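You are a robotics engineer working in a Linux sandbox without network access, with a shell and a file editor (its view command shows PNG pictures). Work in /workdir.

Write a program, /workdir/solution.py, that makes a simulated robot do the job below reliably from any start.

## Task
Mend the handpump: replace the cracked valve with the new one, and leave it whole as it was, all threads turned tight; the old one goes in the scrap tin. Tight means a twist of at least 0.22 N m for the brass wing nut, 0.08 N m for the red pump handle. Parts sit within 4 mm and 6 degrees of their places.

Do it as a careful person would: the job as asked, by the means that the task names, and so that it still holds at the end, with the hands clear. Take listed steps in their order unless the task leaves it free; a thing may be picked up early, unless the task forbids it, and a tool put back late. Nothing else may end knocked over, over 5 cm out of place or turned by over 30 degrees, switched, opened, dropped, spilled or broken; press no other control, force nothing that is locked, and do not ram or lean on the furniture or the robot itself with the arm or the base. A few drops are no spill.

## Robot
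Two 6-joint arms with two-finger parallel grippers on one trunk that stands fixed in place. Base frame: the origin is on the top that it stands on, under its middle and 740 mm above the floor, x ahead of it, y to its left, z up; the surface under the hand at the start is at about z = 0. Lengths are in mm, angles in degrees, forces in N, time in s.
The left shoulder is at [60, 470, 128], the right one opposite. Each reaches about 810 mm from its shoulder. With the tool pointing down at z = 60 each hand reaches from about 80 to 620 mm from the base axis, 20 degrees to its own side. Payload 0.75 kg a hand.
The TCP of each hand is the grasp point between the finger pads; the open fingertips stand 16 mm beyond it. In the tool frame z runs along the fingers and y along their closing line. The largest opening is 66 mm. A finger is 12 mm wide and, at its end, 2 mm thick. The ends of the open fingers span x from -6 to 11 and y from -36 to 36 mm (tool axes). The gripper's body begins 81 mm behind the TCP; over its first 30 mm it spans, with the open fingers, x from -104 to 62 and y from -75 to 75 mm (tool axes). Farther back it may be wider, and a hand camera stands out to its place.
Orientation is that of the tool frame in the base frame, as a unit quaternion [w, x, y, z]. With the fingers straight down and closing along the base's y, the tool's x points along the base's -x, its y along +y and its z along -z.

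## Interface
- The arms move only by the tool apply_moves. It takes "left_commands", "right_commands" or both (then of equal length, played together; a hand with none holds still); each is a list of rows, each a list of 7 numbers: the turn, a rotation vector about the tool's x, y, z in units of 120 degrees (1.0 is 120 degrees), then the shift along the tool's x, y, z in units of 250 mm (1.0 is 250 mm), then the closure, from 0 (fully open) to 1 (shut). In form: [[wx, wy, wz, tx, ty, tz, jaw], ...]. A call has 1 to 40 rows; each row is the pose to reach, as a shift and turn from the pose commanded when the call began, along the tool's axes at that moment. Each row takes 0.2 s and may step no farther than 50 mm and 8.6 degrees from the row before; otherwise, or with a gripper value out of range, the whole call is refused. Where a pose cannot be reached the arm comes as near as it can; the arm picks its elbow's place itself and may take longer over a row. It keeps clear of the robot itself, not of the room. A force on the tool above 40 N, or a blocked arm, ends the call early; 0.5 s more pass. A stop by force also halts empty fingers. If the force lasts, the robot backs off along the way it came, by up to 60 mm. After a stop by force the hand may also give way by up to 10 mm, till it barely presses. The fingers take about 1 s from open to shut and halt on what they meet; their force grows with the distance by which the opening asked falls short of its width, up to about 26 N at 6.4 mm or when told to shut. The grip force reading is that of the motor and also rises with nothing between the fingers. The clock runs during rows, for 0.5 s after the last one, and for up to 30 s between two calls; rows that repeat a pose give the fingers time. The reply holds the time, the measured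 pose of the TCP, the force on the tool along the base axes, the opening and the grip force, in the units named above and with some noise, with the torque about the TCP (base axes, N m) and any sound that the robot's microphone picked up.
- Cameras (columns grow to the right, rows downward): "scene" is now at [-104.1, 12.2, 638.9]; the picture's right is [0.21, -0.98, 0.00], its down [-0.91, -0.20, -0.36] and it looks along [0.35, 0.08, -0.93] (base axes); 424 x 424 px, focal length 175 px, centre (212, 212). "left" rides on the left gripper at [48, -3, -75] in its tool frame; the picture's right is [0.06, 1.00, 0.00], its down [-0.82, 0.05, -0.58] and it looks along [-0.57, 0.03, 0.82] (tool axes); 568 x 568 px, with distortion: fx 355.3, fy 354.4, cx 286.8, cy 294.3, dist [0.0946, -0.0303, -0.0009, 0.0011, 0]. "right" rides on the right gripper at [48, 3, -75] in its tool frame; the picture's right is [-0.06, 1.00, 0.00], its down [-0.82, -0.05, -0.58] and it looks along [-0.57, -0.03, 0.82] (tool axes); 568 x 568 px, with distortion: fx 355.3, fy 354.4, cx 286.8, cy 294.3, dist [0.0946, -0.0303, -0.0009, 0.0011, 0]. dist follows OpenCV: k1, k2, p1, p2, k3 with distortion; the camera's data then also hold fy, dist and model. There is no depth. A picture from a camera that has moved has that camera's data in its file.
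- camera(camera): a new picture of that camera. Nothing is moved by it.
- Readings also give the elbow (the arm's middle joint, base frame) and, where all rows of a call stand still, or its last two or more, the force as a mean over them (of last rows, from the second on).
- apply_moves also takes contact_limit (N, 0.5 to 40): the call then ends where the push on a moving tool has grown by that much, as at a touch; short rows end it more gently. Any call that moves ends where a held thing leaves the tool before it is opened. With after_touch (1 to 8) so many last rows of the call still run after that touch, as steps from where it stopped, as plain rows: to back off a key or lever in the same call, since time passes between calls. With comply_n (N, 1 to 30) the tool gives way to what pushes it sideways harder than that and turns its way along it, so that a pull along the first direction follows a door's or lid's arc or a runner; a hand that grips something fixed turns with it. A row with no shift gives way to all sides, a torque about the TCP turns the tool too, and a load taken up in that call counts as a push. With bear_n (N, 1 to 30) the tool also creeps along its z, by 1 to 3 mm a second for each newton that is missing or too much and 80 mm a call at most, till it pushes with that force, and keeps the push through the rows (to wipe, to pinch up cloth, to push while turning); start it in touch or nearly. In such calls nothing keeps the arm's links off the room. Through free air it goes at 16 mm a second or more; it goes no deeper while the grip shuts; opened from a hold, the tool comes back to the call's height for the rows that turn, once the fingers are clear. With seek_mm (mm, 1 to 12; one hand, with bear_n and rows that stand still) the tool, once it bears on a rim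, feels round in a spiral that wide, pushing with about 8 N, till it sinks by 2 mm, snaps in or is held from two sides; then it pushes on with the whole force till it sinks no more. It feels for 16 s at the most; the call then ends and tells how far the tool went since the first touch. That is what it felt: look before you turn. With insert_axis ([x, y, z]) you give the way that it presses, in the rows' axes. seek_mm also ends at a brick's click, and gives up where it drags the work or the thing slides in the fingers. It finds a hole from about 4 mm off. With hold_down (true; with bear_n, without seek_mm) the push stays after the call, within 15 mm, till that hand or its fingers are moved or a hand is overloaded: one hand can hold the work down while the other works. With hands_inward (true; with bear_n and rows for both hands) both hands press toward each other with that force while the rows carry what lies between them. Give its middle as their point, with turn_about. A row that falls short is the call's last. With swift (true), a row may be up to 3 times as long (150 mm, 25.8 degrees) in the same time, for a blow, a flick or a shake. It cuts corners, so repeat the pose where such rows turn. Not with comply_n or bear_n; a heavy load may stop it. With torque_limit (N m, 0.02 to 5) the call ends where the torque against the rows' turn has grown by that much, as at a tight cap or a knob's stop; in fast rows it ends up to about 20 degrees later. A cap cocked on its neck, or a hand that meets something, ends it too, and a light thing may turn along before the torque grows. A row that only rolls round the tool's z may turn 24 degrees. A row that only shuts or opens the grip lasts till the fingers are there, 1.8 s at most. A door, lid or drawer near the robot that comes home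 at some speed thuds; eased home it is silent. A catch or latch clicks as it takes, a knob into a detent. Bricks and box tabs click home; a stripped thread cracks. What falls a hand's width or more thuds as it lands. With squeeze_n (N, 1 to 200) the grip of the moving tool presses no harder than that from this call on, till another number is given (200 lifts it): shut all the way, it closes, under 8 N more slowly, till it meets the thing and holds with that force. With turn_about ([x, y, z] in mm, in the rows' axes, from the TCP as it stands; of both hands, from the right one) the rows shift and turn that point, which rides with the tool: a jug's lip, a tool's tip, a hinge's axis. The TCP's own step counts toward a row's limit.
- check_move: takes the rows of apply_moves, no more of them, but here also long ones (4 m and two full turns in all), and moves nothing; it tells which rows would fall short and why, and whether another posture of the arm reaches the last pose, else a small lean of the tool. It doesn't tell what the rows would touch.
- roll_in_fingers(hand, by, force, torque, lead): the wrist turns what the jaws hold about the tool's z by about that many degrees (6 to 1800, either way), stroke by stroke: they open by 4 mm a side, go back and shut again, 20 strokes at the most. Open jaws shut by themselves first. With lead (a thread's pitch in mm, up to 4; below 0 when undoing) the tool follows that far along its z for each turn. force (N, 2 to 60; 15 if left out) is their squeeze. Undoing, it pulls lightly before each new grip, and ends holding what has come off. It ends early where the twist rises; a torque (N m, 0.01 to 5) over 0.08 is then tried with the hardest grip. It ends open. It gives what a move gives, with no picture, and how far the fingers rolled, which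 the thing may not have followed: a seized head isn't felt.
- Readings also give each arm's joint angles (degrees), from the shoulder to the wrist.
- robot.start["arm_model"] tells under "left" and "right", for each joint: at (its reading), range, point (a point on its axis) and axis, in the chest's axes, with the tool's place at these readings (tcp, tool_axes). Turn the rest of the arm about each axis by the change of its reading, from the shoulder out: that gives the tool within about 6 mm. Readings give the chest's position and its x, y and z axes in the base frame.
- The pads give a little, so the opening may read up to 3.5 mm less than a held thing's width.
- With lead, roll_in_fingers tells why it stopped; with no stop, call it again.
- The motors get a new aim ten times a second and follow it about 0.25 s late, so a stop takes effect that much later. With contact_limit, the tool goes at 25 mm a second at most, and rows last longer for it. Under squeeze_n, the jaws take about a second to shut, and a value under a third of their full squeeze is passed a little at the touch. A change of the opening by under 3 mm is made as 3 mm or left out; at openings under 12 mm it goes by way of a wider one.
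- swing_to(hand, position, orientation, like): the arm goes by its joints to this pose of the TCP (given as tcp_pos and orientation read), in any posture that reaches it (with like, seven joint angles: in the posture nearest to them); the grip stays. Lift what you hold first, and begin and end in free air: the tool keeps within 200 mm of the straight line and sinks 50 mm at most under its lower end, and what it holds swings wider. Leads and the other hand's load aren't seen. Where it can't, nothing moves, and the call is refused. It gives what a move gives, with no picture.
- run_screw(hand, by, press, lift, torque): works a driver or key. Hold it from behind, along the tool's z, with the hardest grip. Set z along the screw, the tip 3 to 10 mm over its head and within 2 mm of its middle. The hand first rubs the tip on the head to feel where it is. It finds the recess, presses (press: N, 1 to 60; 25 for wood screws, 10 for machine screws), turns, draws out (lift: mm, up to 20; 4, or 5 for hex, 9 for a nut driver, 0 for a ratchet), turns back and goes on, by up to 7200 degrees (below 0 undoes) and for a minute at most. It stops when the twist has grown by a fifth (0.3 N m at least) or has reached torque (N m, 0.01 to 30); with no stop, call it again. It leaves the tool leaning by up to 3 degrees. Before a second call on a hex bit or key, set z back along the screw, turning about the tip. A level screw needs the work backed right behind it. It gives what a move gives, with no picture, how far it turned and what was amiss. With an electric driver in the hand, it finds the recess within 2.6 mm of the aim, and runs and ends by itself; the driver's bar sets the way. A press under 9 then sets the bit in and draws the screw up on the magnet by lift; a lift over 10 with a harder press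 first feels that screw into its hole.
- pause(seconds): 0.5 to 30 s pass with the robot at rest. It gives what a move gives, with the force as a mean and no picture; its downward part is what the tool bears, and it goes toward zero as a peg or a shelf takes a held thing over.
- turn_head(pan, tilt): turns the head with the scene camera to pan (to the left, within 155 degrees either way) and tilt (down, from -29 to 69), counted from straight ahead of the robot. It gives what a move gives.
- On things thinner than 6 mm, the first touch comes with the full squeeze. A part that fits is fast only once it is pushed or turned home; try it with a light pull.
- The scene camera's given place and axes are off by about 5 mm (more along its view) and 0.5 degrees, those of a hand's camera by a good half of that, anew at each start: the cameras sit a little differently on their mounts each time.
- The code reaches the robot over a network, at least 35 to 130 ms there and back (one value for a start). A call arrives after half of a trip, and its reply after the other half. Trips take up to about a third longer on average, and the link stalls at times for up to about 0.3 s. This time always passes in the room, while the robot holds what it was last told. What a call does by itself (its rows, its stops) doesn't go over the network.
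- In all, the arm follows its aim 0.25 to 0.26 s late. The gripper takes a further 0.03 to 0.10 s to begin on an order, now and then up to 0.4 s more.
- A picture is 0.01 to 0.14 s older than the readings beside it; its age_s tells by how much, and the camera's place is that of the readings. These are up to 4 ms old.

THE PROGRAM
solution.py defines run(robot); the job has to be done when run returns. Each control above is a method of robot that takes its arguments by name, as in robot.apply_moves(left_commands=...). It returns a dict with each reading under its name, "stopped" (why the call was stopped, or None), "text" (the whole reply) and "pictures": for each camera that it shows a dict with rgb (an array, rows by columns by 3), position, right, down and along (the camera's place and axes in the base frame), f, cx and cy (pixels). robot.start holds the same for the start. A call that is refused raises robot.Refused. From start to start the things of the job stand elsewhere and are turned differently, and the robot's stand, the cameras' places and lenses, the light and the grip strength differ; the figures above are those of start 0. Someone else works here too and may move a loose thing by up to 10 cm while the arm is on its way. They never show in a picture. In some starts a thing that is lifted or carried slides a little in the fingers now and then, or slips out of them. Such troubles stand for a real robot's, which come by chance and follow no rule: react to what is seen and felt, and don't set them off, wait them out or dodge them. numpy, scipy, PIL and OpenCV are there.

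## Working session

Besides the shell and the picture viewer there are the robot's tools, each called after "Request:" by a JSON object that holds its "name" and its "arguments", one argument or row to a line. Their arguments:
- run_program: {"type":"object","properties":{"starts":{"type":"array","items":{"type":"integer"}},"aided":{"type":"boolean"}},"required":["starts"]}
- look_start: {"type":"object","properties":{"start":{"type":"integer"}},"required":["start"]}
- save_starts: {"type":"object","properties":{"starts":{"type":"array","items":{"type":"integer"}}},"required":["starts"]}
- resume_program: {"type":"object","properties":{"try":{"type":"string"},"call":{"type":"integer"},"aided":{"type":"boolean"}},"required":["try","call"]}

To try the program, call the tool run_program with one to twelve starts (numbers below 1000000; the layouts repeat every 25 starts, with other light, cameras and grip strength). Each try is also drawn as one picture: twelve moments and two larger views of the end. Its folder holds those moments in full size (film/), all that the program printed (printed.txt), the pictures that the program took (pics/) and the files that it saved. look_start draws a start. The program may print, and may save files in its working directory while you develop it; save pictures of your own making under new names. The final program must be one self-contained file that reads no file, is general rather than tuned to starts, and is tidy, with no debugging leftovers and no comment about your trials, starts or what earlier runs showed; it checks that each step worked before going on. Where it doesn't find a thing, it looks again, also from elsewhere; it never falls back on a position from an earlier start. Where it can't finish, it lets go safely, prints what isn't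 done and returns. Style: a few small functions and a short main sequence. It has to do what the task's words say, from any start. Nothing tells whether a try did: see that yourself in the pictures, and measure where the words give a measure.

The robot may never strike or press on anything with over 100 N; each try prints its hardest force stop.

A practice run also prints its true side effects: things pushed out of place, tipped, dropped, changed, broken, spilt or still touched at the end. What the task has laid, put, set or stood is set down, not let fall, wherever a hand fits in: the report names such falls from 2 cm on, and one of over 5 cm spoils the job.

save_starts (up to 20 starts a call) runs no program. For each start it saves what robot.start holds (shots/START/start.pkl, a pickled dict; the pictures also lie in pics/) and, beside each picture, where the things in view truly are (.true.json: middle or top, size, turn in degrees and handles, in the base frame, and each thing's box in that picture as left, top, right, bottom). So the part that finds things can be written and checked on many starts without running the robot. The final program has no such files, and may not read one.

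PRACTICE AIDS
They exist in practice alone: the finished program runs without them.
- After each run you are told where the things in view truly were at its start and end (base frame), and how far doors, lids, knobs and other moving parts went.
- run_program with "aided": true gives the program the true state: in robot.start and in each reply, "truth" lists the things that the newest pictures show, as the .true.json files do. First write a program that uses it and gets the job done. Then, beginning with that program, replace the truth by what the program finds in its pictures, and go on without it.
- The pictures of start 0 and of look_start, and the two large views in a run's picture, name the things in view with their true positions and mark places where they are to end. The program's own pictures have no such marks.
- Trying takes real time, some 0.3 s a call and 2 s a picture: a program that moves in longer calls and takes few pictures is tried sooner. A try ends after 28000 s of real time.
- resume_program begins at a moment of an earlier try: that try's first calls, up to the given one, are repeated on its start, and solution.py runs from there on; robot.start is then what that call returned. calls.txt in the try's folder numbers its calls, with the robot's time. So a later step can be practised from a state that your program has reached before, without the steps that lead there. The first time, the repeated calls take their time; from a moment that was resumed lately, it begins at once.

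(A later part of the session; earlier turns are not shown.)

Request:
{"name": "run_program", "arguments": {
  "starts": [0,5,10,13,9,21],
  "aided": true
}}

```text
start 0: the program ran to its end; ended at 1043 s after 826 calls; force stops 2, the hardest at 50 N; side effects: none; picture: runs/025_start0/film.png
truly, at the start (base frame, mm): new valve middle [65.0, 251.0, 11.0], turned -73.0 degrees; pump barrel middle [105.0, 80.0, 85.0], turned -90.0 degrees; pump head plate middle [130.0, 80.0, 141.0], turned -90.0 degrees; brass wing nut middle [130.0, 140.0, 158.0], turned -90.0 degrees; brass wing nut middle [130.0, 20.0, 158.0], turned -90.0 degrees; red pump handle middle [130.0, 80.0, 215.0], turned -90.0 degrees; cis scrap top [20.0, -144.0, 4.0], turned -77.0 degrees; leaflet middle [411.0, 381.0, 133.0], turned -81.0 degrees; press ring middle [280.0, -160.0, 18.0], turned -98.0 degrees
truly, at the end (base frame, mm): new valve middle [22.0, 318.0, 11.0], turned -72.0 degrees; pump barrel middle [167.0, -86.0, 50.0], turned -105.0 degrees; pump piston middle [403.0, -301.0, 80.0], turned -65.0 degrees; pump head plate middle [403.0, -301.0, 30.0], turned -82.0 degrees; brass wing nut middle [0.0, 228.0, 12.0], turned -164.0 degrees; brass wing nut middle [430.0, -167.0, 12.0], turned -109.0 degrees; red pump handle middle [403.0, -301.0, 164.0], turned -65.0 degrees; cracked valve middle [130.0, 80.0, 41.0], turned -90.0 degrees; cis scrap top [20.0, -144.0, 4.0], turned -77.0 degrees; press ring middle [280.0, -160.0, 18.0], turned -98.0 degrees; leaflet middle [411.0, 381.0, 133.0], turned -81.0 degrees
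<run_path>.Trouble: the cracked valve could not be gripped
t 1042.5

start 5: the program ran to its end; ended at 755 s after 520 calls; force stops 0; side effects: none; picture: runs/025_start5/film.png
truly, at the start (base frame, mm): new valve middle [7.0, 229.0, 11.0], turned -55.0 degrees; pump barrel middle [105.0, 80.0, 85.0], turned -90.0 degrees; pump piston middle [130.0, 80.0, 130.0], turned -90.0 degrees; pump head plate middle [130.0, 80.0, 141.0], turned -90.0 degrees; brass wing nut middle [130.0, 140.0, 158.0], turned -90.0 degrees; brass wing nut middle [130.0, 20.0, 158.0], turned -90.0 degrees; red pump handle middle [130.0, 80.0, 215.0], turned -90.0 degrees; cis scrap top [49.0, -147.0, 4.0], turned -77.0 degrees; leaflet middle [302.0, 281.0, 133.0], turned -92.0 degrees; press ring middle [280.0, -160.0, 18.0], turned -98.0 degrees
truly, at the end (base frame, mm): new valve middle [45.0, -146.0, 15.0], turned 117.0 degrees; pump barrel middle [152.0, -55.0, 50.0], turned -124.0 degrees; pump piston middle [401.0, -298.0, 80.0], turned -65.0 degrees; pump head plate middle [400.0, -298.0, 30.0], turned -81.0 degrees; brass wing nut middle [60.0, 311.0, 12.0], turned 163.0 degrees; brass wing nut middle [431.0, -169.0, 12.0], turned -109.0 degrees; red pump handle middle [401.0, -298.0, 164.0], turned -65.0 degrees; cracked valve middle [130.0, 80.0, 41.0], turned -90.0 degrees; cis scrap top [49.0, -147.0, 4.0], turned -77.0 degrees; leaflet middle [302.0, 281.0, 133.0], turned -92.0 degrees; press ring middle [280.0, -160.0, 18.0], turned -98.0 degrees
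<run_path>.Trouble: the left hand cannot get at the new valve
t 755.0

start 10: the program ran to its end; ended at 742 s after 508 calls; force stops 2, the hardest at 44 N; side effects: none; picture: runs/025_start10/film.png
truly, at the start (base frame, mm): new valve middle [102.0, 193.0, 11.0], turned 76.0 degrees; pump barrel middle [105.0, 80.0, 85.0], turned -90.0 degrees; pump head plate middle [130.0, 80.0, 141.0], turned -90.0 degrees; brass wing nut middle [130.0, 20.0, 158.0], turned -90.0 degrees; red pump handle middle [130.0, 80.0, 215.0], turned -90.0 degrees; cis scrap top [45.0, -156.0, 4.0], turned -98.0 degrees; leaflet middle [337.0, 254.0, 133.0], turned -104.0 degrees; press ring middle [280.0, -160.0, 18.0], turned -98.0 degrees
truly, at the end (base frame, mm): new valve middle [44.0, -154.0, 15.0], turned -126.0 degrees; pump barrel middle [155.0, -56.0, 50.0], turned -125.0 degrees; pump piston middle [404.0, -298.0, 80.0], turned -65.0 degrees; pump head plate middle [403.0, -298.0, 30.0], turned -79.0 degrees; brass wing nut middle [-20.0, 250.0, 12.0], turned -170.0 degrees; brass wing nut middle [432.0, -168.0, 12.0], turned -177.0 degrees; red pump handle middle [404.0, -298.0, 164.0], turned -65.0 degrees; cracked valve middle [130.0, 80.0, 41.0], turned -90.0 degrees; cis scrap top [45.0, -156.0, 4.0], turned -98.0 degrees; leaflet middle [337.0, 254.0, 133.0], turned -104.0 degrees; press ring middle [280.0, -160.0, 18.0], turned -98.0 degrees
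<run_path>.Trouble: the left hand cannot get at the new valve
t 742.1

start 13: the program ran to its end; ended at 726 s after 539 calls; force stops 0; side effects: none; picture: runs/025_start13/film.png
truly, at the start (base frame, mm): new valve middle [35.0, 109.0, 11.0], turned 136.0 degrees; pump barrel middle [105.0, 80.0, 85.0], turned -90.0 degrees; pump piston middle [130.0, 80.0, 130.0], turned -90.0 degrees; pump head plate middle [130.0, 80.0, 141.0], turned -90.0 degrees; brass wing nut middle [130.0, 140.0, 158.0], turned -90.0 degrees; brass wing nut middle [130.0, 20.0, 158.0], turned -90.0 degrees; red pump handle middle [130.0, 80.0, 215.0], turned -90.0 degrees; cis scrap top [35.0, -218.0, 4.0], turned -80.0 degrees; leaflet middle [378.0, 382.0, 133.0], turned -79.0 degrees; press ring middle [280.0, -160.0, 18.0], turned -98.0 degrees
truly, at the end (base frame, mm): new valve middle [35.0, 109.0, 11.0], turned 136.0 degrees; pump barrel middle [-75.0, 218.0, 22.0], turned 7.0 degrees; pump piston middle [401.0, -300.0, 80.0], turned -69.0 degrees; pump head plate middle [402.0, -300.0, 30.0], turned -91.0 degrees; brass wing nut middle [3.0, 214.0, 12.0], turned -138.0 degrees; brass wing nut middle [429.0, -169.0, 12.0], turned 179.0 degrees; red pump handle middle [401.0, -300.0, 164.0], turned -69.0 degrees; cracked valve middle [132.0, 80.0, 41.0], turned -88.0 degrees; cis scrap top [35.0, -218.0, 4.0], turned -80.0 degrees; leaflet middle [378.0, 382.0, 133.0], turned -79.0 degrees; press ring middle [280.0, -160.0, 18.0], turned -98.0 degrees; scrap tin middle [35.0, -218.0, 15.0], turned -80.0 degrees
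<run_path>.Trouble: the barrel was not found
t 726.1

start 9: the program ran to its end; ended at 598 s after 413 calls; force stops 0; side effects: none; picture: runs/025_start9/film.png
truly, at the start (base frame, mm): new valve middle [16.0, 310.0, 11.0], turned -88.0 degrees; pump barrel middle [105.0, 80.0, 85.0], turned -90.0 degrees; pump piston middle [130.0, 80.0, 130.0], turned -90.0 degrees; pump head plate middle [130.0, 80.0, 141.0], turned -90.0 degrees; brass wing nut middle [130.0, 20.0, 158.0], turned -90.0 degrees; red pump handle middle [130.0, 80.0, 215.0], turned -90.0 degrees; cis scrap top [29.0, -156.0, 4.0], turned -88.0 degrees; leaflet middle [436.0, 411.0, 133.0], turned -80.0 degrees; press ring middle [280.0, -160.0, 18.0], turned -98.0 degrees
truly, at the end (base frame, mm): new valve middle [16.0, 310.0, 11.0], turned -88.0 degrees; pump barrel middle [105.0, 80.0, 85.0], turned -90.0 degrees; pump piston middle [129.0, 80.0, 130.0], turned -122.0 degrees; pump head plate middle [129.0, 81.0, 141.0], turned -90.0 degrees; brass wing nut middle [59.0, 226.0, 12.0], turned -140.0 degrees; red pump handle middle [129.0, 80.0, 215.0], turned -122.0 degrees; cis scrap top [29.0, -156.0, 4.0], turned -88.0 degrees; scrap tin middle [29.0, -156.0, 15.0], turned -88.0 degrees; press ring middle [280.0, -160.0, 18.0], turned -98.0 degrees; leaflet middle [436.0, 411.0, 133.0], turned -80.0 degrees
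<run_path>.Trouble: the right hand cannot get at the piston
t 598.2

start 21: the program ran to its end; ended at 786 s after 569 calls; force stops 0; side effects: none; picture: runs/025_start21/film.png
truly, at the start (base frame, mm): pump barrel middle [105.0, 80.0, 85.0], turned -90.0 degrees; pump head plate middle [130.0, 80.0, 141.0], turned -90.0 degrees; leaflet middle [351.0, 331.0, 133.0], turned -93.0 degrees; scrap tin middle [139.0, -256.0, 15.0], turned -113.0 degrees; press ring middle [280.0, -160.0, 18.0], turned -98.0 degrees
truly, at the end (base frame, mm): new valve middle [136.0, -250.0, 15.0], turned 55.0 degrees; pump barrel middle [156.0, -57.0, 50.0], turned -126.0 degrees; pump piston middle [399.0, -298.0, 80.0], turned -65.0 degrees; pump head plate middle [398.0, -298.0, 30.0], turned -78.0 degrees; brass wing nut middle [41.0, 268.0, 12.0], turned 172.0 degrees; brass wing nut middle [432.0, -166.0, 12.0], turned 175.0 degrees; red pump handle middle [399.0, -298.0, 164.0], turned -65.0 degrees; cracked valve middle [130.0, 80.0, 41.0], turned -90.0 degrees; cis scrap top [139.0, -256.0, 4.0], turned -113.0 degrees; leaflet middle [351.0, 331.0, 133.0], turned -93.0 degrees; scrap tin middle [139.0, -256.0, 15.0], turned -113.0 degrees; press ring middle [280.0, -160.0, 18.0], turned -98.0 degrees
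<run_path>.Trouble: the left hand cannot get at the new valve
t 785.4
```

```bash
cd /workdir; awk '/CHECKPOINT 5/{f=1} f{print}' runs/025_start5/log.txt | grep -v "PIC\|  down" | sed -E 's/TRUE\[/T[/; s/ +/ /g; s/\[ /[/g; s/ tilt / t/g; s/^ //' | cut -c1-200 | head -50; for s in 0 5 9 10 13 21; do echo == $s; ./lg 25 $s "TROUBLE|END" 210 | head -12; done
```

```text
593.5 c404 CHECKPOINT 5
593.5 c404 take barrel 11.10 p[-0.2 -0.3 134.7] side 55 lean 21
598.8 c408 see barrel 0.80 [0.04 -0.09 0.04 0.65 0.28 0.43] ([0.6 0.3 35.4] yaw 0.0 t0.1) T[barrel [-25, 0, 85] yaw -90.0 t0 z [35.0, 135.0]]
604.0 c413 grip barrel 57 [0.15 -0.02 -0.29 -0.73 0.54 -0.53] p[0.1 -0.9 135.4] side 55 lean 21 F[0.0, 0.6, 4.9] M[-0.05, -0.09, 0.06] w57.4/33.3
604.0 c414 see barrel 0.90 [0.18 0.05 -0.17 0.29 -0.44 -0.2 ] ([0.8 -0.1 35.2] yaw -0.1 t0.2) T[barrel [-24, -1, 85] yaw -90.0 t0 z [35.0, 135.0]]
604.0 c414 place barrel ([45. -150. 0.] yaw -35.1 t0.0) 7.843971e-05 p[44.1 -150. 100.2] side 20 lean 21
612.7 c419 see barrel 0.94 [-1.61 0.85 -1.12 -1.36 -2.59 -0.09] ([43.5 -150.6 18.9] yaw -35.8 t1.9) T[barrel [24, -136, 69] yaw -125.0 t2 z [18.0, 121.0]]
622.8 c430 see barrel 0.74 [-0.04 -0.04 1.73 0.34 0.17 0.16] ([43.3 -149. 0.2] yaw -34.1 t0.1) T[barrel [22, -135, 50] yaw -124.0 t0 z [0.0, 100.0]]
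622.8 c430 CHECKPOINT 6
622.8 c430 take cracked valve 6.47 p[1.9 0. 56.4] side -0 lean 27
631.1 c436 see cracked valve 0.43 [0.2 0.64 2. 0.66 0.18 0.64] ([0.7 0.2 31.6] yaw 2.0 t0.7) T[valve [0, 0, 41] yaw -90.0 t0 z [30.0, 51.0]]
642.3 c444 spot cracked valve 0.89 0.9667129 1.00 ([-123.7 148.8 0.1] yaw -2.4 t0.0) T[valve [-123, 149, 11] yaw -55.0 t0 z [0.0, 21.0]]
642.3 c444 take cracked valve -1.72 p[-119.5 151. 24.5] side 28 lean 42
648.8 c448 see cracked valve 0.65 [0.04 -0.05 -0.9 0.6 0.26 1.16] ([-123.1 149.1 1.2] yaw -3.3 t0.1) T[valve [-123, 149, 11] yaw -55.0 t0 z [0.0, 21.0]]
652.1 c451 grip cracked valve 20.50 [0.06 -0.11 -0.41 0.93 0.01 0.52] p[-118.6 152.5 23.3] side 28 lean 42 F[0.1, -0.4, 1.6] M[0.05, -0.03, -0.01] w20.6/33.0
652.1 c452 see cracked valve 0.80 [0.65 -0.7 -0.9 0.08 -0.35 -0.72] ([-123.5 149.6 0.4] yaw -3.2 t0.9) T[valve [-124, 150, 11] yaw -55.0 t0 z [0.0, 21.0]]
652.1 c452 place cracked valve ([215. -130. 0.] yaw 104.6 t0.0) 0.0 p[210.5 -126. 22.7] side 135 lean 43
669.8 c460 see cracked valve 0.76 [-0.07 -0.15 -2.49 0.21 0.08 -0.14] ([214.4 -131. 21.4] yaw 102.4 t0.5) T[valve [213, -132, 31] yaw 52.0 t1 z [20.0, 43.0]]
678.0 c469 see cracked valve 0.70 [0.24 -0.13 -0.25 1.2 0.39 -0.6 ] ([213.3 -130. -0.6] yaw 103.8 t0.3) T[valve [213, -132, 11] yaw 52.0 t0 z [0.0, 21.0]]
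687.1 c472 CHECKPOINT 7
687.1 c472 take cracked valve 21.91 p[210.5 -133.8 23.9] side -126 lean 42
695.7 c477 see cracked valve 0.74 [0.3 0.08 -1.87 -3.14 1.68 0.88] ([212.4 -133.4 0.3] yaw 101.9 t0.3) T[valve [213, -132, 11] yaw 52.0 t0 z [0.0, 21.0]]
705.0 c487 grip cracked valve 20.50 [-0.27 0.48 -0.87 1.22 0.33 -0.25] p[208.7 -137.9 25. ] side -126 lean 42 F[2.1, 1.5, 0.4] M[0.05, -0.02, 0.02] w20.5/32.6
719.8 c494 see scrap tin 0.97 [0. 0.01 -0.27 0.5 -1.69 -1.93] ([-83.3 -224.9 -1.9] yaw 13.1 t0.0) T[tin [-81, -227, 15] yaw -77.0 t0 z [0.0, 30.0]]
719.8 c495 see cracked valve 0.77 [0.71 0.72 -1.77 -0.69 -0.31 -1.02] ([-82.7 -224.1 71.9] yaw 167.9 t1.1) T[valve [-83, -224, 82] yaw 117.0 t0 z [71.0, 92.0]]
728.9 c504 see cracked valve 0.62 [-0.02 -0.05 1.42 0.2 0.23 1.44] ([-85.3 -225.6 5.4] yaw 171.6 t0.1) T[valve [-85, -226, 15] yaw 117.0 t0 z [4.0, 25.0]]
736.1 c506 CHECKPOINT 8
736.1 c506 take new valve 22 p[-119.7 149.6 24.5] side 18 lean 42
743.4 c511 see new valve 0.01 [0.02 -0. 0.06 0.02 -1.23 0.45] ([-124.3 147. 0.4] yaw -2.4 t0.0) T[valve [-85, -226, 15] yaw 117.0 t0 z [4.0, 25.0]]
750.4 c515 spot new valve 0.21 0.6545181 1.00 ([-547.2 138.7 0.3] yaw 0.1 t0.0) T[valve [0, 0, 41] yaw -90.0 t0 z [30.0, 51.0]]
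750.4 c515 spot new valve 0.39 0.55978775 0.88 ([-618.3 -16.4 -0.1] yaw 0.1 t0.0) T[valve [-85, -226, 15] yaw 117.0 t0 z [4.0, 25.0]]
755.0 c520 spot new valve 0.95 0.91383755 1.00 ([-87.2 -232.2 0.2] yaw -0.5 t0.0) T[valve [-85, -226, 15] yaw 117.0 t0 z [4.0, 25.0]]
755.0 c520 take new valve -99 p[-86.6 -230.5 25.4] side 69 lean 27
755.0 c520 TROUBLE the left hand cannot get at the new valve p[-1.8 177.8 259.5] side -123 lean 5 F[-0.2, 0.2, 1.4] M[0.01, 0.02, 0.05] w39.7/0.1
755.0 c520 take new valve -99 p[-86.6 -230.5 25.4] side 69 lean 27
755.0 c520 TROUBLE the left hand cannot get at the new valve p[-1.8 177.8 259.5] side -123 lean 5 F[-0.2, 0.2, 1.4] M[0.01, 0.02, 0.05] w39.7/0.1
755.0 c520 take new valve -99 p[-86.6 -230.5 25.4] side 69 lean 27
755.0 c520 TROUBLE the left hand cannot get at the new valve p[-1.8 177.8 259.5] side -123 lean 5 F[-0.2, 0.2, 1.4] M[0.01, 0.02, 0.05] w39.7/0.1
755.0 c520 take new valve -99 p[-86.6 -230.5 25.4] side 69 lean 27
755.0 c520 TROUBLE the left hand cannot get at the new valve p[-1.8 177.8 259.5] side -123 lean 5 F[-0.2, 0.2, 1.4] M[0.01, 0.02, 0.05] w39.7/0.1
755.0 c520 Traceback (most recent call last):
File "solution.py", line 1194, in run
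try: _run(Proxy(robot))
~~~~^^^^^^^^^^^^^^
File "solution.py", line 1124, in run
if not robot.start.get('t'): return _first(robot)
~~~~~~^^^^^^^
File "solution.py", line 1115, in run
persist(arm, bench, step, arguments)
~~~~~~~^^^^^^^^^^^^^^^^^^^^^^^^^^^^^
== 0
101.0 c79 STOP stopped in row 1 (left hand): the held thing left the tool; the commanded pose is now the measured one p[3.2 49.4 191.9] side 49 lean 48 F[-0.7, 1.4, -0.9] M[0.01, -0.02, -0.03] w0.0/18.3 
323.2 c214 STOP stopped in row 1 (right hand): the held thing left the tool; the commanded pose is now the measured one p[9.8 -69.3 185.1] side -36 lean 48 F[0.9, 1.3, -0.7] M[0.02, -0.04, -0.02] w0.0/19.6 
345.2 c219 STOP stopped in row 12 (right hand): the force on the tool passed its limit at 43 N (the readings are from after th p[6.1 -53.6 184.8] side -42 lean 50 F[-0.9, 2.9, -2.2] M[0.02, 0.02, -0.06] w0.0/21
346.9 c220 STOP stopped in row 1 (right hand): the force on the tool passed its limit at 50 N (the readings are from after the p[-5.4 -68. 184.8] side -37 lean 48 F[-1.0, 4.4, -3.3] M[0.0, 0.07, 0.13] w37.8/2.9
357.6 c233 TROUBLE the right wing nut could not be gripped p[9.4 -63.7 177. ] side -16 lean 48 F[-1.8, -3.0, -0.5] M[0.0, -0.02, -0.05] w51.8/0.0
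390.8 c259 STOP stopped in row 1 (right hand): the held thing left the tool; the commanded pose is now the measured one p[-2.7 -87.3 203.3] side -35 lean 48 F[-1.1, 0.7, -0.7] M[0.03, 0.0, -0.04] w0.0/19.8 
687.0 c475 STOP left hand out of reach, approached as far as the arm can p[-108.3 238.6 62.4] side -18 lean 27 F[0.6, -0.9, 0.9] M[0.05, -0.02, -0.02] w39.9/0.1 
688.0 c477 STOP left hand out of reach, approached as far as the arm can p[-108.5 238.7 62.1] side -18 lean 27 F[0.1, 0.2, 1.3] M[0.01, 0.01, 0.01] w39.9/0.1 
688.9 c478 STOP left hand out of reach, approached as far as the arm can p[-108.5 238.9 62. ] side -18 lean 27 F[0.6, -0.2, 1.1] M[0.01, 0.0, -0.03] w39.9/0.0 
689.7 c479 STOP left hand out of reach, approached as far as the arm can p[-108.6 239. 62. ] side -18 lean 27 F[0.9, -0.8, 1.6] M[0.05, 0.01, 0.0] w39.9/0.1 
690.6 c480 STOP left hand out of reach, approached as far as the arm can p[-108.7 239.1 61.9] side -18 lean 27 F[-0.5, 0.3, 1.4] M[0.05, -0.04, 0.02] w39.9/0.0 
691.4 c481 STOP left hand out of reach, approached as far as the arm can p[-108.6 239.2 61.7] side -18 lean 27 F[0.3, -0.6, 1.3] M[0.02, -0.01, 0.01] w39.9/0.1 
== 5
96.7 c75 STOP stopped in row 2 (left hand): the held thing left the tool; the commanded pose is now the measured one p[4.8 49.3 191.5] side 49 lean 48 F[-1.1, 1.9, -0.5] M[0.02, -0.09, -0.04] w0.0/25.6 
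136.2 c94 STOP stopped in row 2 (left hand): the held thing left the tool; the commanded pose is now the measured one p[4.5 49.9 194.5] side 49 lean 48 F[-1.2, 1.1, -0.4] M[0.0, -0.03, -0.07] w0.0/23.4 
755.0 c520 TROUBLE the left hand cannot get at the new valve p[-1.8 177.8 259.5] side -123 lean 5 F[-0.2, 0.2, 1.4] M[0.01, 0.02, 0.05] w39.7/0.1
755.0 c520 TROUBLE the left hand cannot get at the new valve p[-1.8 177.8 259.5] side -123 lean 5 F[-0.2, 0.2, 1.4] M[0.01, 0.02, 0.05] w39.7/0.1
755.0 c520 TROUBLE the left hand cannot get at the new valve p[-1.8 177.8 259.5] side -123 lean 5 F[-0.2, 0.2, 1.4] M[0.01, 0.02, 0.05] w39.7/0.1
755.0 c520 TROUBLE the left hand cannot get at the new valve p[-1.8 177.8 259.5] side -123 lean 5 F[-0.2, 0.2, 1.4] M[0.01, 0.02, 0.05] w39.7/0.1
raise Trouble(f"the {arm.name} hand cannot get at the {part.name}")
<run_path>.Trouble: the left hand cannot get at the new valve
755.0 c520 END real 1061.34
== 9
94.8 c75 STOP stopped in row 2 (left hand): the held thing left the tool; the commanded pose is now the measured one p[3.9 49.1 193.2] side 49 lean 48 F[-0.3, 1.7, 0.4] M[0.0, -0.03, -0.03] w0.0/23.3 
144.6 c102 STOP stopped in row 1 (left hand): the held thing left the tool; the commanded pose is now the measured one p[-33. 54.1 202. ] side 46 lean 50 F[1.2, -0.5, -0.4] M[-0.01, 0.01, -0.08] w0.0/24.4 
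504.3 c339 TROUBLE the right wing nut slipped from the right hand p[0.7 -60.6 176.7] side 7 lean 49 F[-1.6, -3.8, -0.2] M[-0.04, 0.11, -0.08] w15.8/33.1
598.2 c413 TROUBLE the right hand cannot get at the piston p[0.5 -1.4 254. ] side -65 lean 54 F[0.6, 2.7, 0.7] M[-0.01, 0.01, 0.0] w59.9/0.1
598.2 c413 TROUBLE the right hand cannot get at the piston p[0.5 -1.4 254. ] side -65 lean 54 F[0.6, 2.7, 0.7] M[-0.01, 0.01, 0.0] w59.9/0.1
598.2 c413 TROUBLE the right hand cannot get at the piston p[0.5 -1.4 254. ] side -65 lean 54 F[0.6, 2.7, 0.7] M[-0.01, 0.01, 0.0] w59.9/0.1
598.2 c413 TROUBLE the right hand cannot get at the piston p[0.5 -1.4 254. ] side -65 lean 54 F[0.6, 2.7, 0.7] M[-0.01, 0.01, 0.0] w59.9/0.1
raise Trouble(f"the {arm.name} hand cannot get at the {part.name}")
<run_path>.Trouble: the right hand cannot get at the piston
598.2 c413 END real 877.04
== 10
135.9 c93 STOP stopped in row 1 (left hand): the held thing left the tool; the commanded pose is now the measured one p[5.1 48.7 194.2] side 49 lean 48 F[-0.7, 2.0, -0.7] M[0.03, -0.02, -0.03] w0.0/24.1 
357.5 c229 TROUBLE the right wing nut could not be gripped p[-1.3 -74.2 185.5] side -20 lean 48 F[-6.9, -28.7, 9.0] M[-0.09, -0.02, -0.15] w47.8/0.0
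360.1 c231 STOP stopped in row 5 (right hand): the force on the tool passed its limit at 44 N (the readings are from after the p[-3.3 -74.1 188.5] side -15 lean 45 F[1.8, 1.6, 3.1] M[0.03, -0.16, -0.01] w51.6/0
361.6 c232 STOP stopped in row 5 (right hand): the force on the tool passed its limit at 40 N (the readings are from after the p[-4. -73.1 189.4] side -16 lean 45 F[-0.3, -0.2, -2.9] M[0.23, -0.09, -0.11] w52.0
742.1 c508 TROUBLE the left hand cannot get at the new valve p[-2.2 179.2 258.1] side -118 lean 5 F[-0.2, -1.5, 0.8] M[0.03, -0.02, -0.03] w40.4/0.0
742.1 c508 TROUBLE the left hand cannot get at the new valve p[-2.2 179.2 258.1] side -118 lean 5 F[-0.2, -1.5, 0.8] M[0.03, -0.02, -0.03] w40.4/0.0
742.1 c508 TROUBLE the left hand cannot get at the new valve p[-2.2 179.2 258.1] side -118 lean 5 F[-0.2, -1.5, 0.8] M[0.03, -0.02, -0.03] w40.4/0.0
742.1 c508 TROUBLE the left hand cannot get at the new valve p[-2.2 179.2 258.1] side -118 lean 5 F[-0.2, -1.5, 0.8] M[0.03, -0.02, -0.03] w40.4/0.0
raise Trouble(f"the {arm.name} hand cannot get at the {part.name}")
<run_path>.Trouble: the left hand cannot get at the new valve
742.1 c508 END real 1119.82
== 13
96.0 c78 STOP stopped in row 1 (left hand): the held thing left the tool; the commanded pose is now the measured one p[2.9 48.2 193.6] side 48 lean 48 F[-1.6, 1.1, 0.0] M[0.0, -0.03, -0.03] w0.0/23.5 
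132.3 c97 STOP stopped in row 1 (left hand): the held thing left the tool; the commanded pose is now the measured one p[-6.3 84.3 203.2] side 47 lean 48 F[-0.3, 0.1, -1.5] M[-0.02, -0.04, 0.01] w0.0/22.9 
160.0 c115 STOP stopped in row 1 (left hand): the held thing left the tool; the commanded pose is now the measured one p[-12.5 62.8 197.7] side 48 lean 48 F[0.3, 1.2, -1.1] M[0.06, -0.06, -0.06] w0.0/21.3 
407.0 c286 STOP stopped in row 1 (right hand): the held thing left the tool; the commanded pose is now the measured one p[4.3 -79.2 198.6] side -36 lean 48 F[0.7, 2.0, 0.4] M[0.0, 0.01, 0.0] w0.0/23.3 
646.7 c470 STOP stopped in row 10 (left hand): the held thing left the tool; the commanded pose is now the measured one p[-0.3 -1.2 215.3] side 55 lean 21 F[-0.6, 0.3, -1.2] M[0.0, 0.02, 0.0] w11.6/0.1 T[barrel
646.7 c470 TROUBLE the barrel slipped from the left hand p[-0.3 -1.2 215.3] side 55 lean 21 F[-0.6, 0.3, -1.2] M[0.0, 0.02, 0.0] w11.6/0.1
655.4 c478 STOP left hand out of reach, approached as far as the arm can p[1.5 169.2 260.9] side -133 lean 3 F[0.7, -1.5, 1.6] M[-0.03, -0.03, -0.04] w65.9/0.0 
673.9 c494 TROUBLE the barrel was not found p[46. 234.6 256.8] side 178 lean 6 F[-0.1, 0.1, 1.9] M[0.03, 0.01, 0.02] w65.9/0.0
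699.5 c516 TROUBLE the barrel was not found p[45.1 234. 258.4] side 178 lean 6 F[-0.6, -0.2, 0.2] M[0.01, 0.02, 0.02] w65.9/0.0
706.7 c522 STOP left hand out of reach, approached as far as the arm can p[0.8 154.7 262.1] side -159 lean 2 F[0.2, -1.9, 1.3] M[-0.03, 0.03, -0.03] w65.9/0.0 
726.1 c539 TROUBLE the barrel was not found p[46.9 232.2 260.6] side 173 lean 6 F[-0.2, -0.8, 1.1] M[0.03, 0.0, -0.03] w65.9/0.0
raise Trouble(f"the {part.name} was not found")
== 21
27.5 c23 STOP left hand out of reach, approached as far as the arm can p[4. 175.3 262.5] side -118 lean 6 F[0.4, -0.9, 1.9] M[-0.01, -0.06, -0.02] w66.1/0.0 
97.2 c79 STOP stopped in row 2 (left hand): the held thing left the tool; the commanded pose is now the measured one p[5.5 48.8 195.1] side 48 lean 48 F[-0.9, 1.3, -0.3] M[0.0, 0.0, -0.03] w0.0/25.6 
133.8 c98 STOP stopped in row 1 (left hand): the held thing left the tool; the commanded pose is now the measured one p[-0.1 81.3 196.9] side 49 lean 48 F[1.5, -0.5, -0.8] M[-0.03, -0.03, -0.02] w0.0/25.9 
451.7 c312 STOP stopped in row 1 (right hand): the held thing left the tool; the commanded pose is now the measured one p[0. -85. 205.] side -35 lean 48 F[2.4, 2.9, 0.2] M[0.05, -0.01, 0.01] w0.0/25.1 
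785.4 c569 TROUBLE the left hand cannot get at the new valve p[153.5 69.6 286.2] side -110 lean 18 F[-0.8, 0.1, 0.5] M[0.0, -0.01, -0.02] w39.5/0.2
785.4 c569 TROUBLE the left hand cannot get at the new valve p[153.5 69.6 286.2] side -110 lean 18 F[-0.8, 0.1, 0.5] M[0.0, -0.01, -0.02] w39.5/0.2
785.4 c569 TROUBLE the left hand cannot get at the new valve p[153.5 69.6 286.2] side -110 lean 18 F[-0.8, 0.1, 0.5] M[0.0, -0.01, -0.02] w39.5/0.2
785.4 c569 TROUBLE the left hand cannot get at the new valve p[153.5 69.6 286.2] side -110 lean 18 F[-0.8, 0.1, 0.5] M[0.0, -0.01, -0.02] w39.5/0.2
raise Trouble(f"the {arm.name} hand cannot get at the {part.name}")
<run_path>.Trouble: the left hand cannot get at the new valve
785.4 c569 END real 1158.05
```

```bash
cd /workdir && cat > lg <<'E'
#!/bin/bash
# lg run start pattern [cut] [from-checkpoint] [to-checkpoint]
awk -v a="CHECKPOINT $5\$" -v b="CHECKPOINT $6\$" -v all="$5" 'all==""||$0~a{f=1} $0~b{exit} f' runs/$(printf %03d $1)_start$2/log.txt | grep -E "$3|Error" | grep -v '^ *raise\|^  File' | sed -E 's/TRUE\[/T[/; s/ +/ /g; s/\[ /[/g; s/ tilt / t/g; s/^ //; s/; the commanded pose is now the measured one//; s/ wing nut/ nut/; s/stopped in row//; s/\(the readings are from after th[a-z]*//; s/ M\[[^]]*\]( w[0-9.]+\/0\.[0-9])/\1/' | cut -c1-${4:-190}
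E
for s in 0 5 9 10 13 21; do echo == $s; grep -B8 -A2 twirled runs/025_start$s/log.txt | grep -E "see|twirled" | awk '/twirled/{print prev; print} {prev=$0}' | sed -E 's/.*(see|twirled) (left wing nut|right wing nut|[-0-9.]+).*TRUE\[nut (.*)/\1 \2 \3/; s/ tilt.*z/ z/' | paste - - ; done
```

```text
== 0
see left wing nut [0, 60, 159] yaw 2.0 z [147.0, 170.0]]	twirled 1732.51 [0, 60, 161] yaw -93.0 z [149.0, 172.0]]
see left wing nut [0, 60, 161] yaw 6.0 z [150.0, 173.0]]	twirled 1149.29 [0, 60, 163] yaw 86.0 z [151.0, 174.0]]
see right wing nut [0, -60, 159] yaw -18.0 z [147.0, 170.0]]	twirled 1800.00 [0, -60, 161] yaw 75.0 z [150.0, 173.0]]
see right wing nut [0, -60, 162] yaw -179.0 z [150.0, 173.0]]	twirled 885.64 [0, -60, 163] yaw -63.0 z [152.0, 175.0]]
== 5
see left wing nut [0, 60, 159] yaw 3.0 z [147.0, 170.0]]	twirled 1737.68 [0, 60, 161] yaw -90.0 z [149.0, 172.0]]
see left wing nut [0, 60, 161] yaw 5.0 z [150.0, 173.0]]	twirled 1034.79 [0, 60, 163] yaw 104.0 z [151.0, 174.0]]
see right wing nut [0, -60, 159] yaw -18.0 z [147.0, 170.0]]	twirled 1800.00 [0, -60, 162] yaw 141.0 z [150.0, 173.0]]
see right wing nut [0, -60, 162] yaw -175.0 z [150.0, 173.0]]	twirled 821.00 [0, -60, 163] yaw -104.0 z [152.0, 175.0]]
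== 9
see left wing nut [0, 60, 159] yaw 3.0 z [147.0, 170.0]]	twirled 1604.45 [0, 60, 160] yaw 157.0 z [149.0, 172.0]]
see left wing nut [0, 60, 161] yaw -83.0 z [149.0, 172.0]]	twirled 1028.37 [0, 60, 162] yaw -68.0 z [151.0, 174.0]]
see right wing nut [0, -60, 159] yaw -17.0 z [147.0, 170.0]]	twirled 1800.00 [0, -60, 162] yaw 175.0 z [150.0, 173.0]]
see right wing nut [0, -60, 162] yaw 3.0 z [151.0, 174.0]]	twirled 765.40 [0, -60, 163] yaw -59.0 z [152.0, 175.0]]
== 10
see left wing nut [0, 60, 159] yaw 3.0 z [147.0, 170.0]]	twirled 1800.00 [0, 60, 161] yaw -97.0 z [149.0, 172.0]]
see left wing nut [0, 60, 161] yaw 5.0 z [150.0, 173.0]]	twirled 1116.39 [0, 60, 163] yaw 148.0 z [151.0, 174.0]]
see right wing nut [0, -60, 159] yaw -18.0 z [147.0, 170.0]]	twirled 1800.00 [0, -60, 162] yaw 169.0 z [150.0, 173.0]]
see right wing nut [0, -60, 163] yaw 85.0 z [151.0, 174.0]]	twirled 637.54 [0, -60, 163] yaw -38.0 z [152.0, 175.0]]
== 13
see left wing nut [0, 60, 159] yaw 3.0 z [147.0, 170.0]]	twirled 1507.44 [0, 60, 161] yaw -92.0 z [149.0, 172.0]]
see left wing nut [0, 60, 161] yaw 5.0 z [150.0, 173.0]]	twirled 717.12 [0, 60, 162] yaw -146.0 z [150.0, 173.0]]
see left wing nut [0, 60, 162] yaw -85.0 z [150.0, 173.0]]	twirled 500.82 [0, 60, 163] yaw 91.0 z [151.0, 174.0]]
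see right wing nut [0, -60, 159] yaw -18.0 z [147.0, 170.0]]	twirled 1800.00 [0, -60, 162] yaw 145.0 z [150.0, 173.0]]
see right wing nut [0, -60, 162] yaw -174.0 z [150.0, 173.0]]	twirled 773.15 [0, -60, 163] yaw -132.0 z [152.0, 175.0]]
== 21
see left wing nut [0, 60, 159] yaw 3.0 z [147.0, 170.0]]	twirled 1625.99 [0, 60, 161] yaw -46.0 z [149.0, 172.0]]
see left wing nut [0, 60, 161] yaw 7.0 z [150.0, 173.0]]	twirled 865.44 [0, 60, 162] yaw -26.0 z [151.0, 174.0]]
see right wing nut [0, -60, 159] yaw -17.0 z [147.0, 170.0]]	twirled 1800.00 [0, -60, 161] yaw -31.0 z [149.0, 172.0]]
see right wing nut [0, -60, 161] yaw 94.0 z [150.0, 173.0]]	twirled 1017.57 [0, -60, 163] yaw 141.0 z [151.0, 174.0]]
see right wing nut [0, -60, 163] yaw -175.0 z [151.0, 174.0]]	twirled 494.55 [0, -60, 163] yaw -11.0 z [152.0, 175.0]]
```

```bash
cd /workdir && ./lg 25 13 "." 250 5 | head -14; ./lg 25 9 "." 200 2 3 | tail -22 | grep -v PIC
```

```text
635.2 c461 CHECKPOINT 5
635.2 c461 take barrel 11.10 p[-0.2 -0.3 134.7] side 55 lean 21
640.5 c465 PIC 81 left
640.5 c465 see barrel 0.78 [-0.06 0.02 0.15 -0.03 -0.13 0.57] ([-0. -0.1 35.6] yaw 0.2 t0.1) T[barrel [-25, 0, 85] yaw -90.0 t0 z [35.0, 135.0]]
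644.0 c468 grip barrel 57 [0.52 -0.25 0.35 -0.24 -0.45 1.2 ] p[-1.2 -0.9 133.6] side 54 lean 21 F[0.6, 0.4, 4.3] M[-0.01, 0.03, -0.05] w57.4/29.9
644.0 c469 PIC 82 left
644.0 c469 see barrel 0.95 [0.12 -0.07 0.04 0.15 -0.81 -0.44] ([-0.4 -0.6 35.1] yaw 0.2 t0.1) T[barrel [-25, -1, 85] yaw -89.0 t0 z [35.0, 135.0]]
644.0 c469 place barrel ([45. -150. 0.] yaw -34.2 t0.0) 2.002716e-05 p[44.4 -149.7 98.5] side 20 lean 21
646.7 c470 STOP  10 (left hand): the held thing left the tool p[-0.3 -1.2 215.3] side 55 lean 21 F[-0.6, 0.3, -1.2] w11.6/0.1 T[barrel [-203, 133, 25] yaw 11.0 t90 z [-19.0, 70.0]]
646.7 c470 TROUBLE the barrel slipped from the left hand p[-0.3 -1.2 215.3] side 55 lean 21 F[-0.6, 0.3, -1.2] w11.6/0.1
648.3 c471 take barrel 22 p[1. -0.7 216.6] side 56 lean 21
652.2 c476 PIC 83 left
652.2 c476 see barrel 0.17 [0.12 -0.01 -1.56 0.15 -0.15 -0.07] ([1.4 -0.6 116.8] yaw -1.0 t0.1) T[barrel [-205, 138, 22] yaw 7.0 t90 z [-21.0, 64.0]]
655.4 c478 STOP left hand out of reach, approached as far as the arm can p[1.5 169.2 260.9] side -133 lean 3 F[0.7, -1.5, 1.6] w65.9/0.0 
512.8 c346 see right nut 0.89 [-0.13 0.03 127.3 -0.57 0.48 -1.08] ([-0.6 -59.9 152.9] yaw 32.1 t0.1) T[nut [0, -60, 165] yaw 31.0 t0 z [153.0, 176.0]]
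515.3 c348 see right nut 0.78 [-0.01 -0.04 0.64 -0.03 -0.19 -0.14] ([-0.1 -59.8 152.8] yaw -147.3 t0.0) T[nut [0, -60, 165] yaw 31.0 t0 z [153.0, 176.0]]
521.8 c355 grip right nut 38.80 [0.07 -0.37 0.11 -1.61 0.35 -0.48] p[1.5 -63.1 177.6] side -58 lean 48 F[1.4, 4.0, 0.7] M[-0.02, 0.12, -0.04] w38.8/32.7
524.2 c356 turned p[3.3 -60.1 178.2] side 6 lean 48 F[-0.7, -0.8, 0.3] M[-0.37, -0.01, -0.11] w38.8/33.0
525.2 c357 pull 8 0.24 p[3.4 -59.9 178.5] side 7 lean 49 F[-2.3, -4.1, -3.0] M[0.27, -0.02, -0.04] w38.8/32.8 T[nut [0, -60, 165] yaw 96.0 t0 z [153.0, 176.0]]
530.1 c361 see right nut 0.78 [0.05 -0.03 -2.04 -0.24 0.59 0. ] ([0.2 -60.2 153.4] yaw -84.9 t0.1) T[nut [0, -60, 165] yaw 96.0 t0 z [153.0, 176.0]]
533.6 c364 grip right nut 16.80 [-0.02 -0.03 -0.08 0.13 0.62 -0.34] p[0.7 -65.2 174.5] side -80 lean 48 F[-1.2, -5.6, 0.3] M[-0.03, 0.05, 0.01] w16.7/32.8
536.4 c365 turned p[5.1 -59.8 174.7] side 7 lean 49 F[-1.5, -4.7, -0.1] M[-0.09, -0.02, -0.06] w16.7/33.0
537.6 c366 pull 8 0.07 p[5.2 -59.6 174.8] side 8 lean 49 F[-2.0, -5.1, -4.6] M[0.14, -0.13, 0.04] w16.7/33.1 T[nut [0, -60, 165] yaw -178.0 t0 z [154.0, 177.0]]
542.8 c370 see right nut 0.74 [0.01 -0.05 0.82 0.53 0.14 0.19] ([0.2 -60.3 153.8] yaw 3.3 t0.1) T[nut [0, -60, 165] yaw -178.0 t0 z [154.0, 177.0]]
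546.9 c374 grip right nut 38.80 [0.11 -0.4 0.18 -1.23 -0.57 -1.01] p[0.4 -63. 178.3] side -80 lean 48 F[-1.3, -9.5, 4.4] M[-0.15, 0.29, 0.09] w38.6/33.0
549.7 c375 turned p[3. -60.4 178.9] side 7 lean 48 F[-1.0, -3.6, -0.1] M[-0.14, -0.05, -0.05] w38.6/33.2
550.7 c376 pull 8 -0.04 p[3. -60.4 178.9] side 7 lean 48 F[-1.2, -4.3, -6.1] M[0.34, -0.11, -0.04] w38.6/33.0 T[nut [0, -60, 166] yaw -91.0 t0 z [154.0, 177.0]]
555.6 c380 see right nut 0.82 [-0.11 -0. -1.18 0.31 -0.25 -0.39] ([0. -60.5 153.9] yaw 88.8 t0.1) T[nut [0, -60, 166] yaw -92.0 t0 z [154.0, 177.0]]
559.6 c384 grip right nut 16.80 [-0.21 0.21 0.18 0.58 -0.67 0.19] p[0.5 -63.5 174.7] side -80 lean 48 F[-0.1, -3.2, 0.5] M[-0.07, -0.02, -0.07] w16.3/32.9
562.5 c385 turned p[2.9 -59.8 175.2] side 7 lean 49 F[-2.7, -4.6, 0.1] M[0.0, 0.02, -0.02] w15.8/33.6
563.6 c386 pull 8 9.04 p[0.8 -59.3 184.2] side 7 lean 49 F[-2.1, -4.7, -0.7] M[0.02, -0.06, -0.02] w15.8/32.7 T[nut [-2, -59, 175] yaw -11.0 t1 z [163.0, 187.0]]
564.6 c387 pull 16 15.59 p[1. -58.9 190.8] side 8 lean 49 F[-1.6, -4.5, -1.2] M[0.03, -0.01, -0.05] w15.8/33.1 T[nut [-2, -59, 181] yaw -11.0 t1 z [169.0, 193.0]]
```

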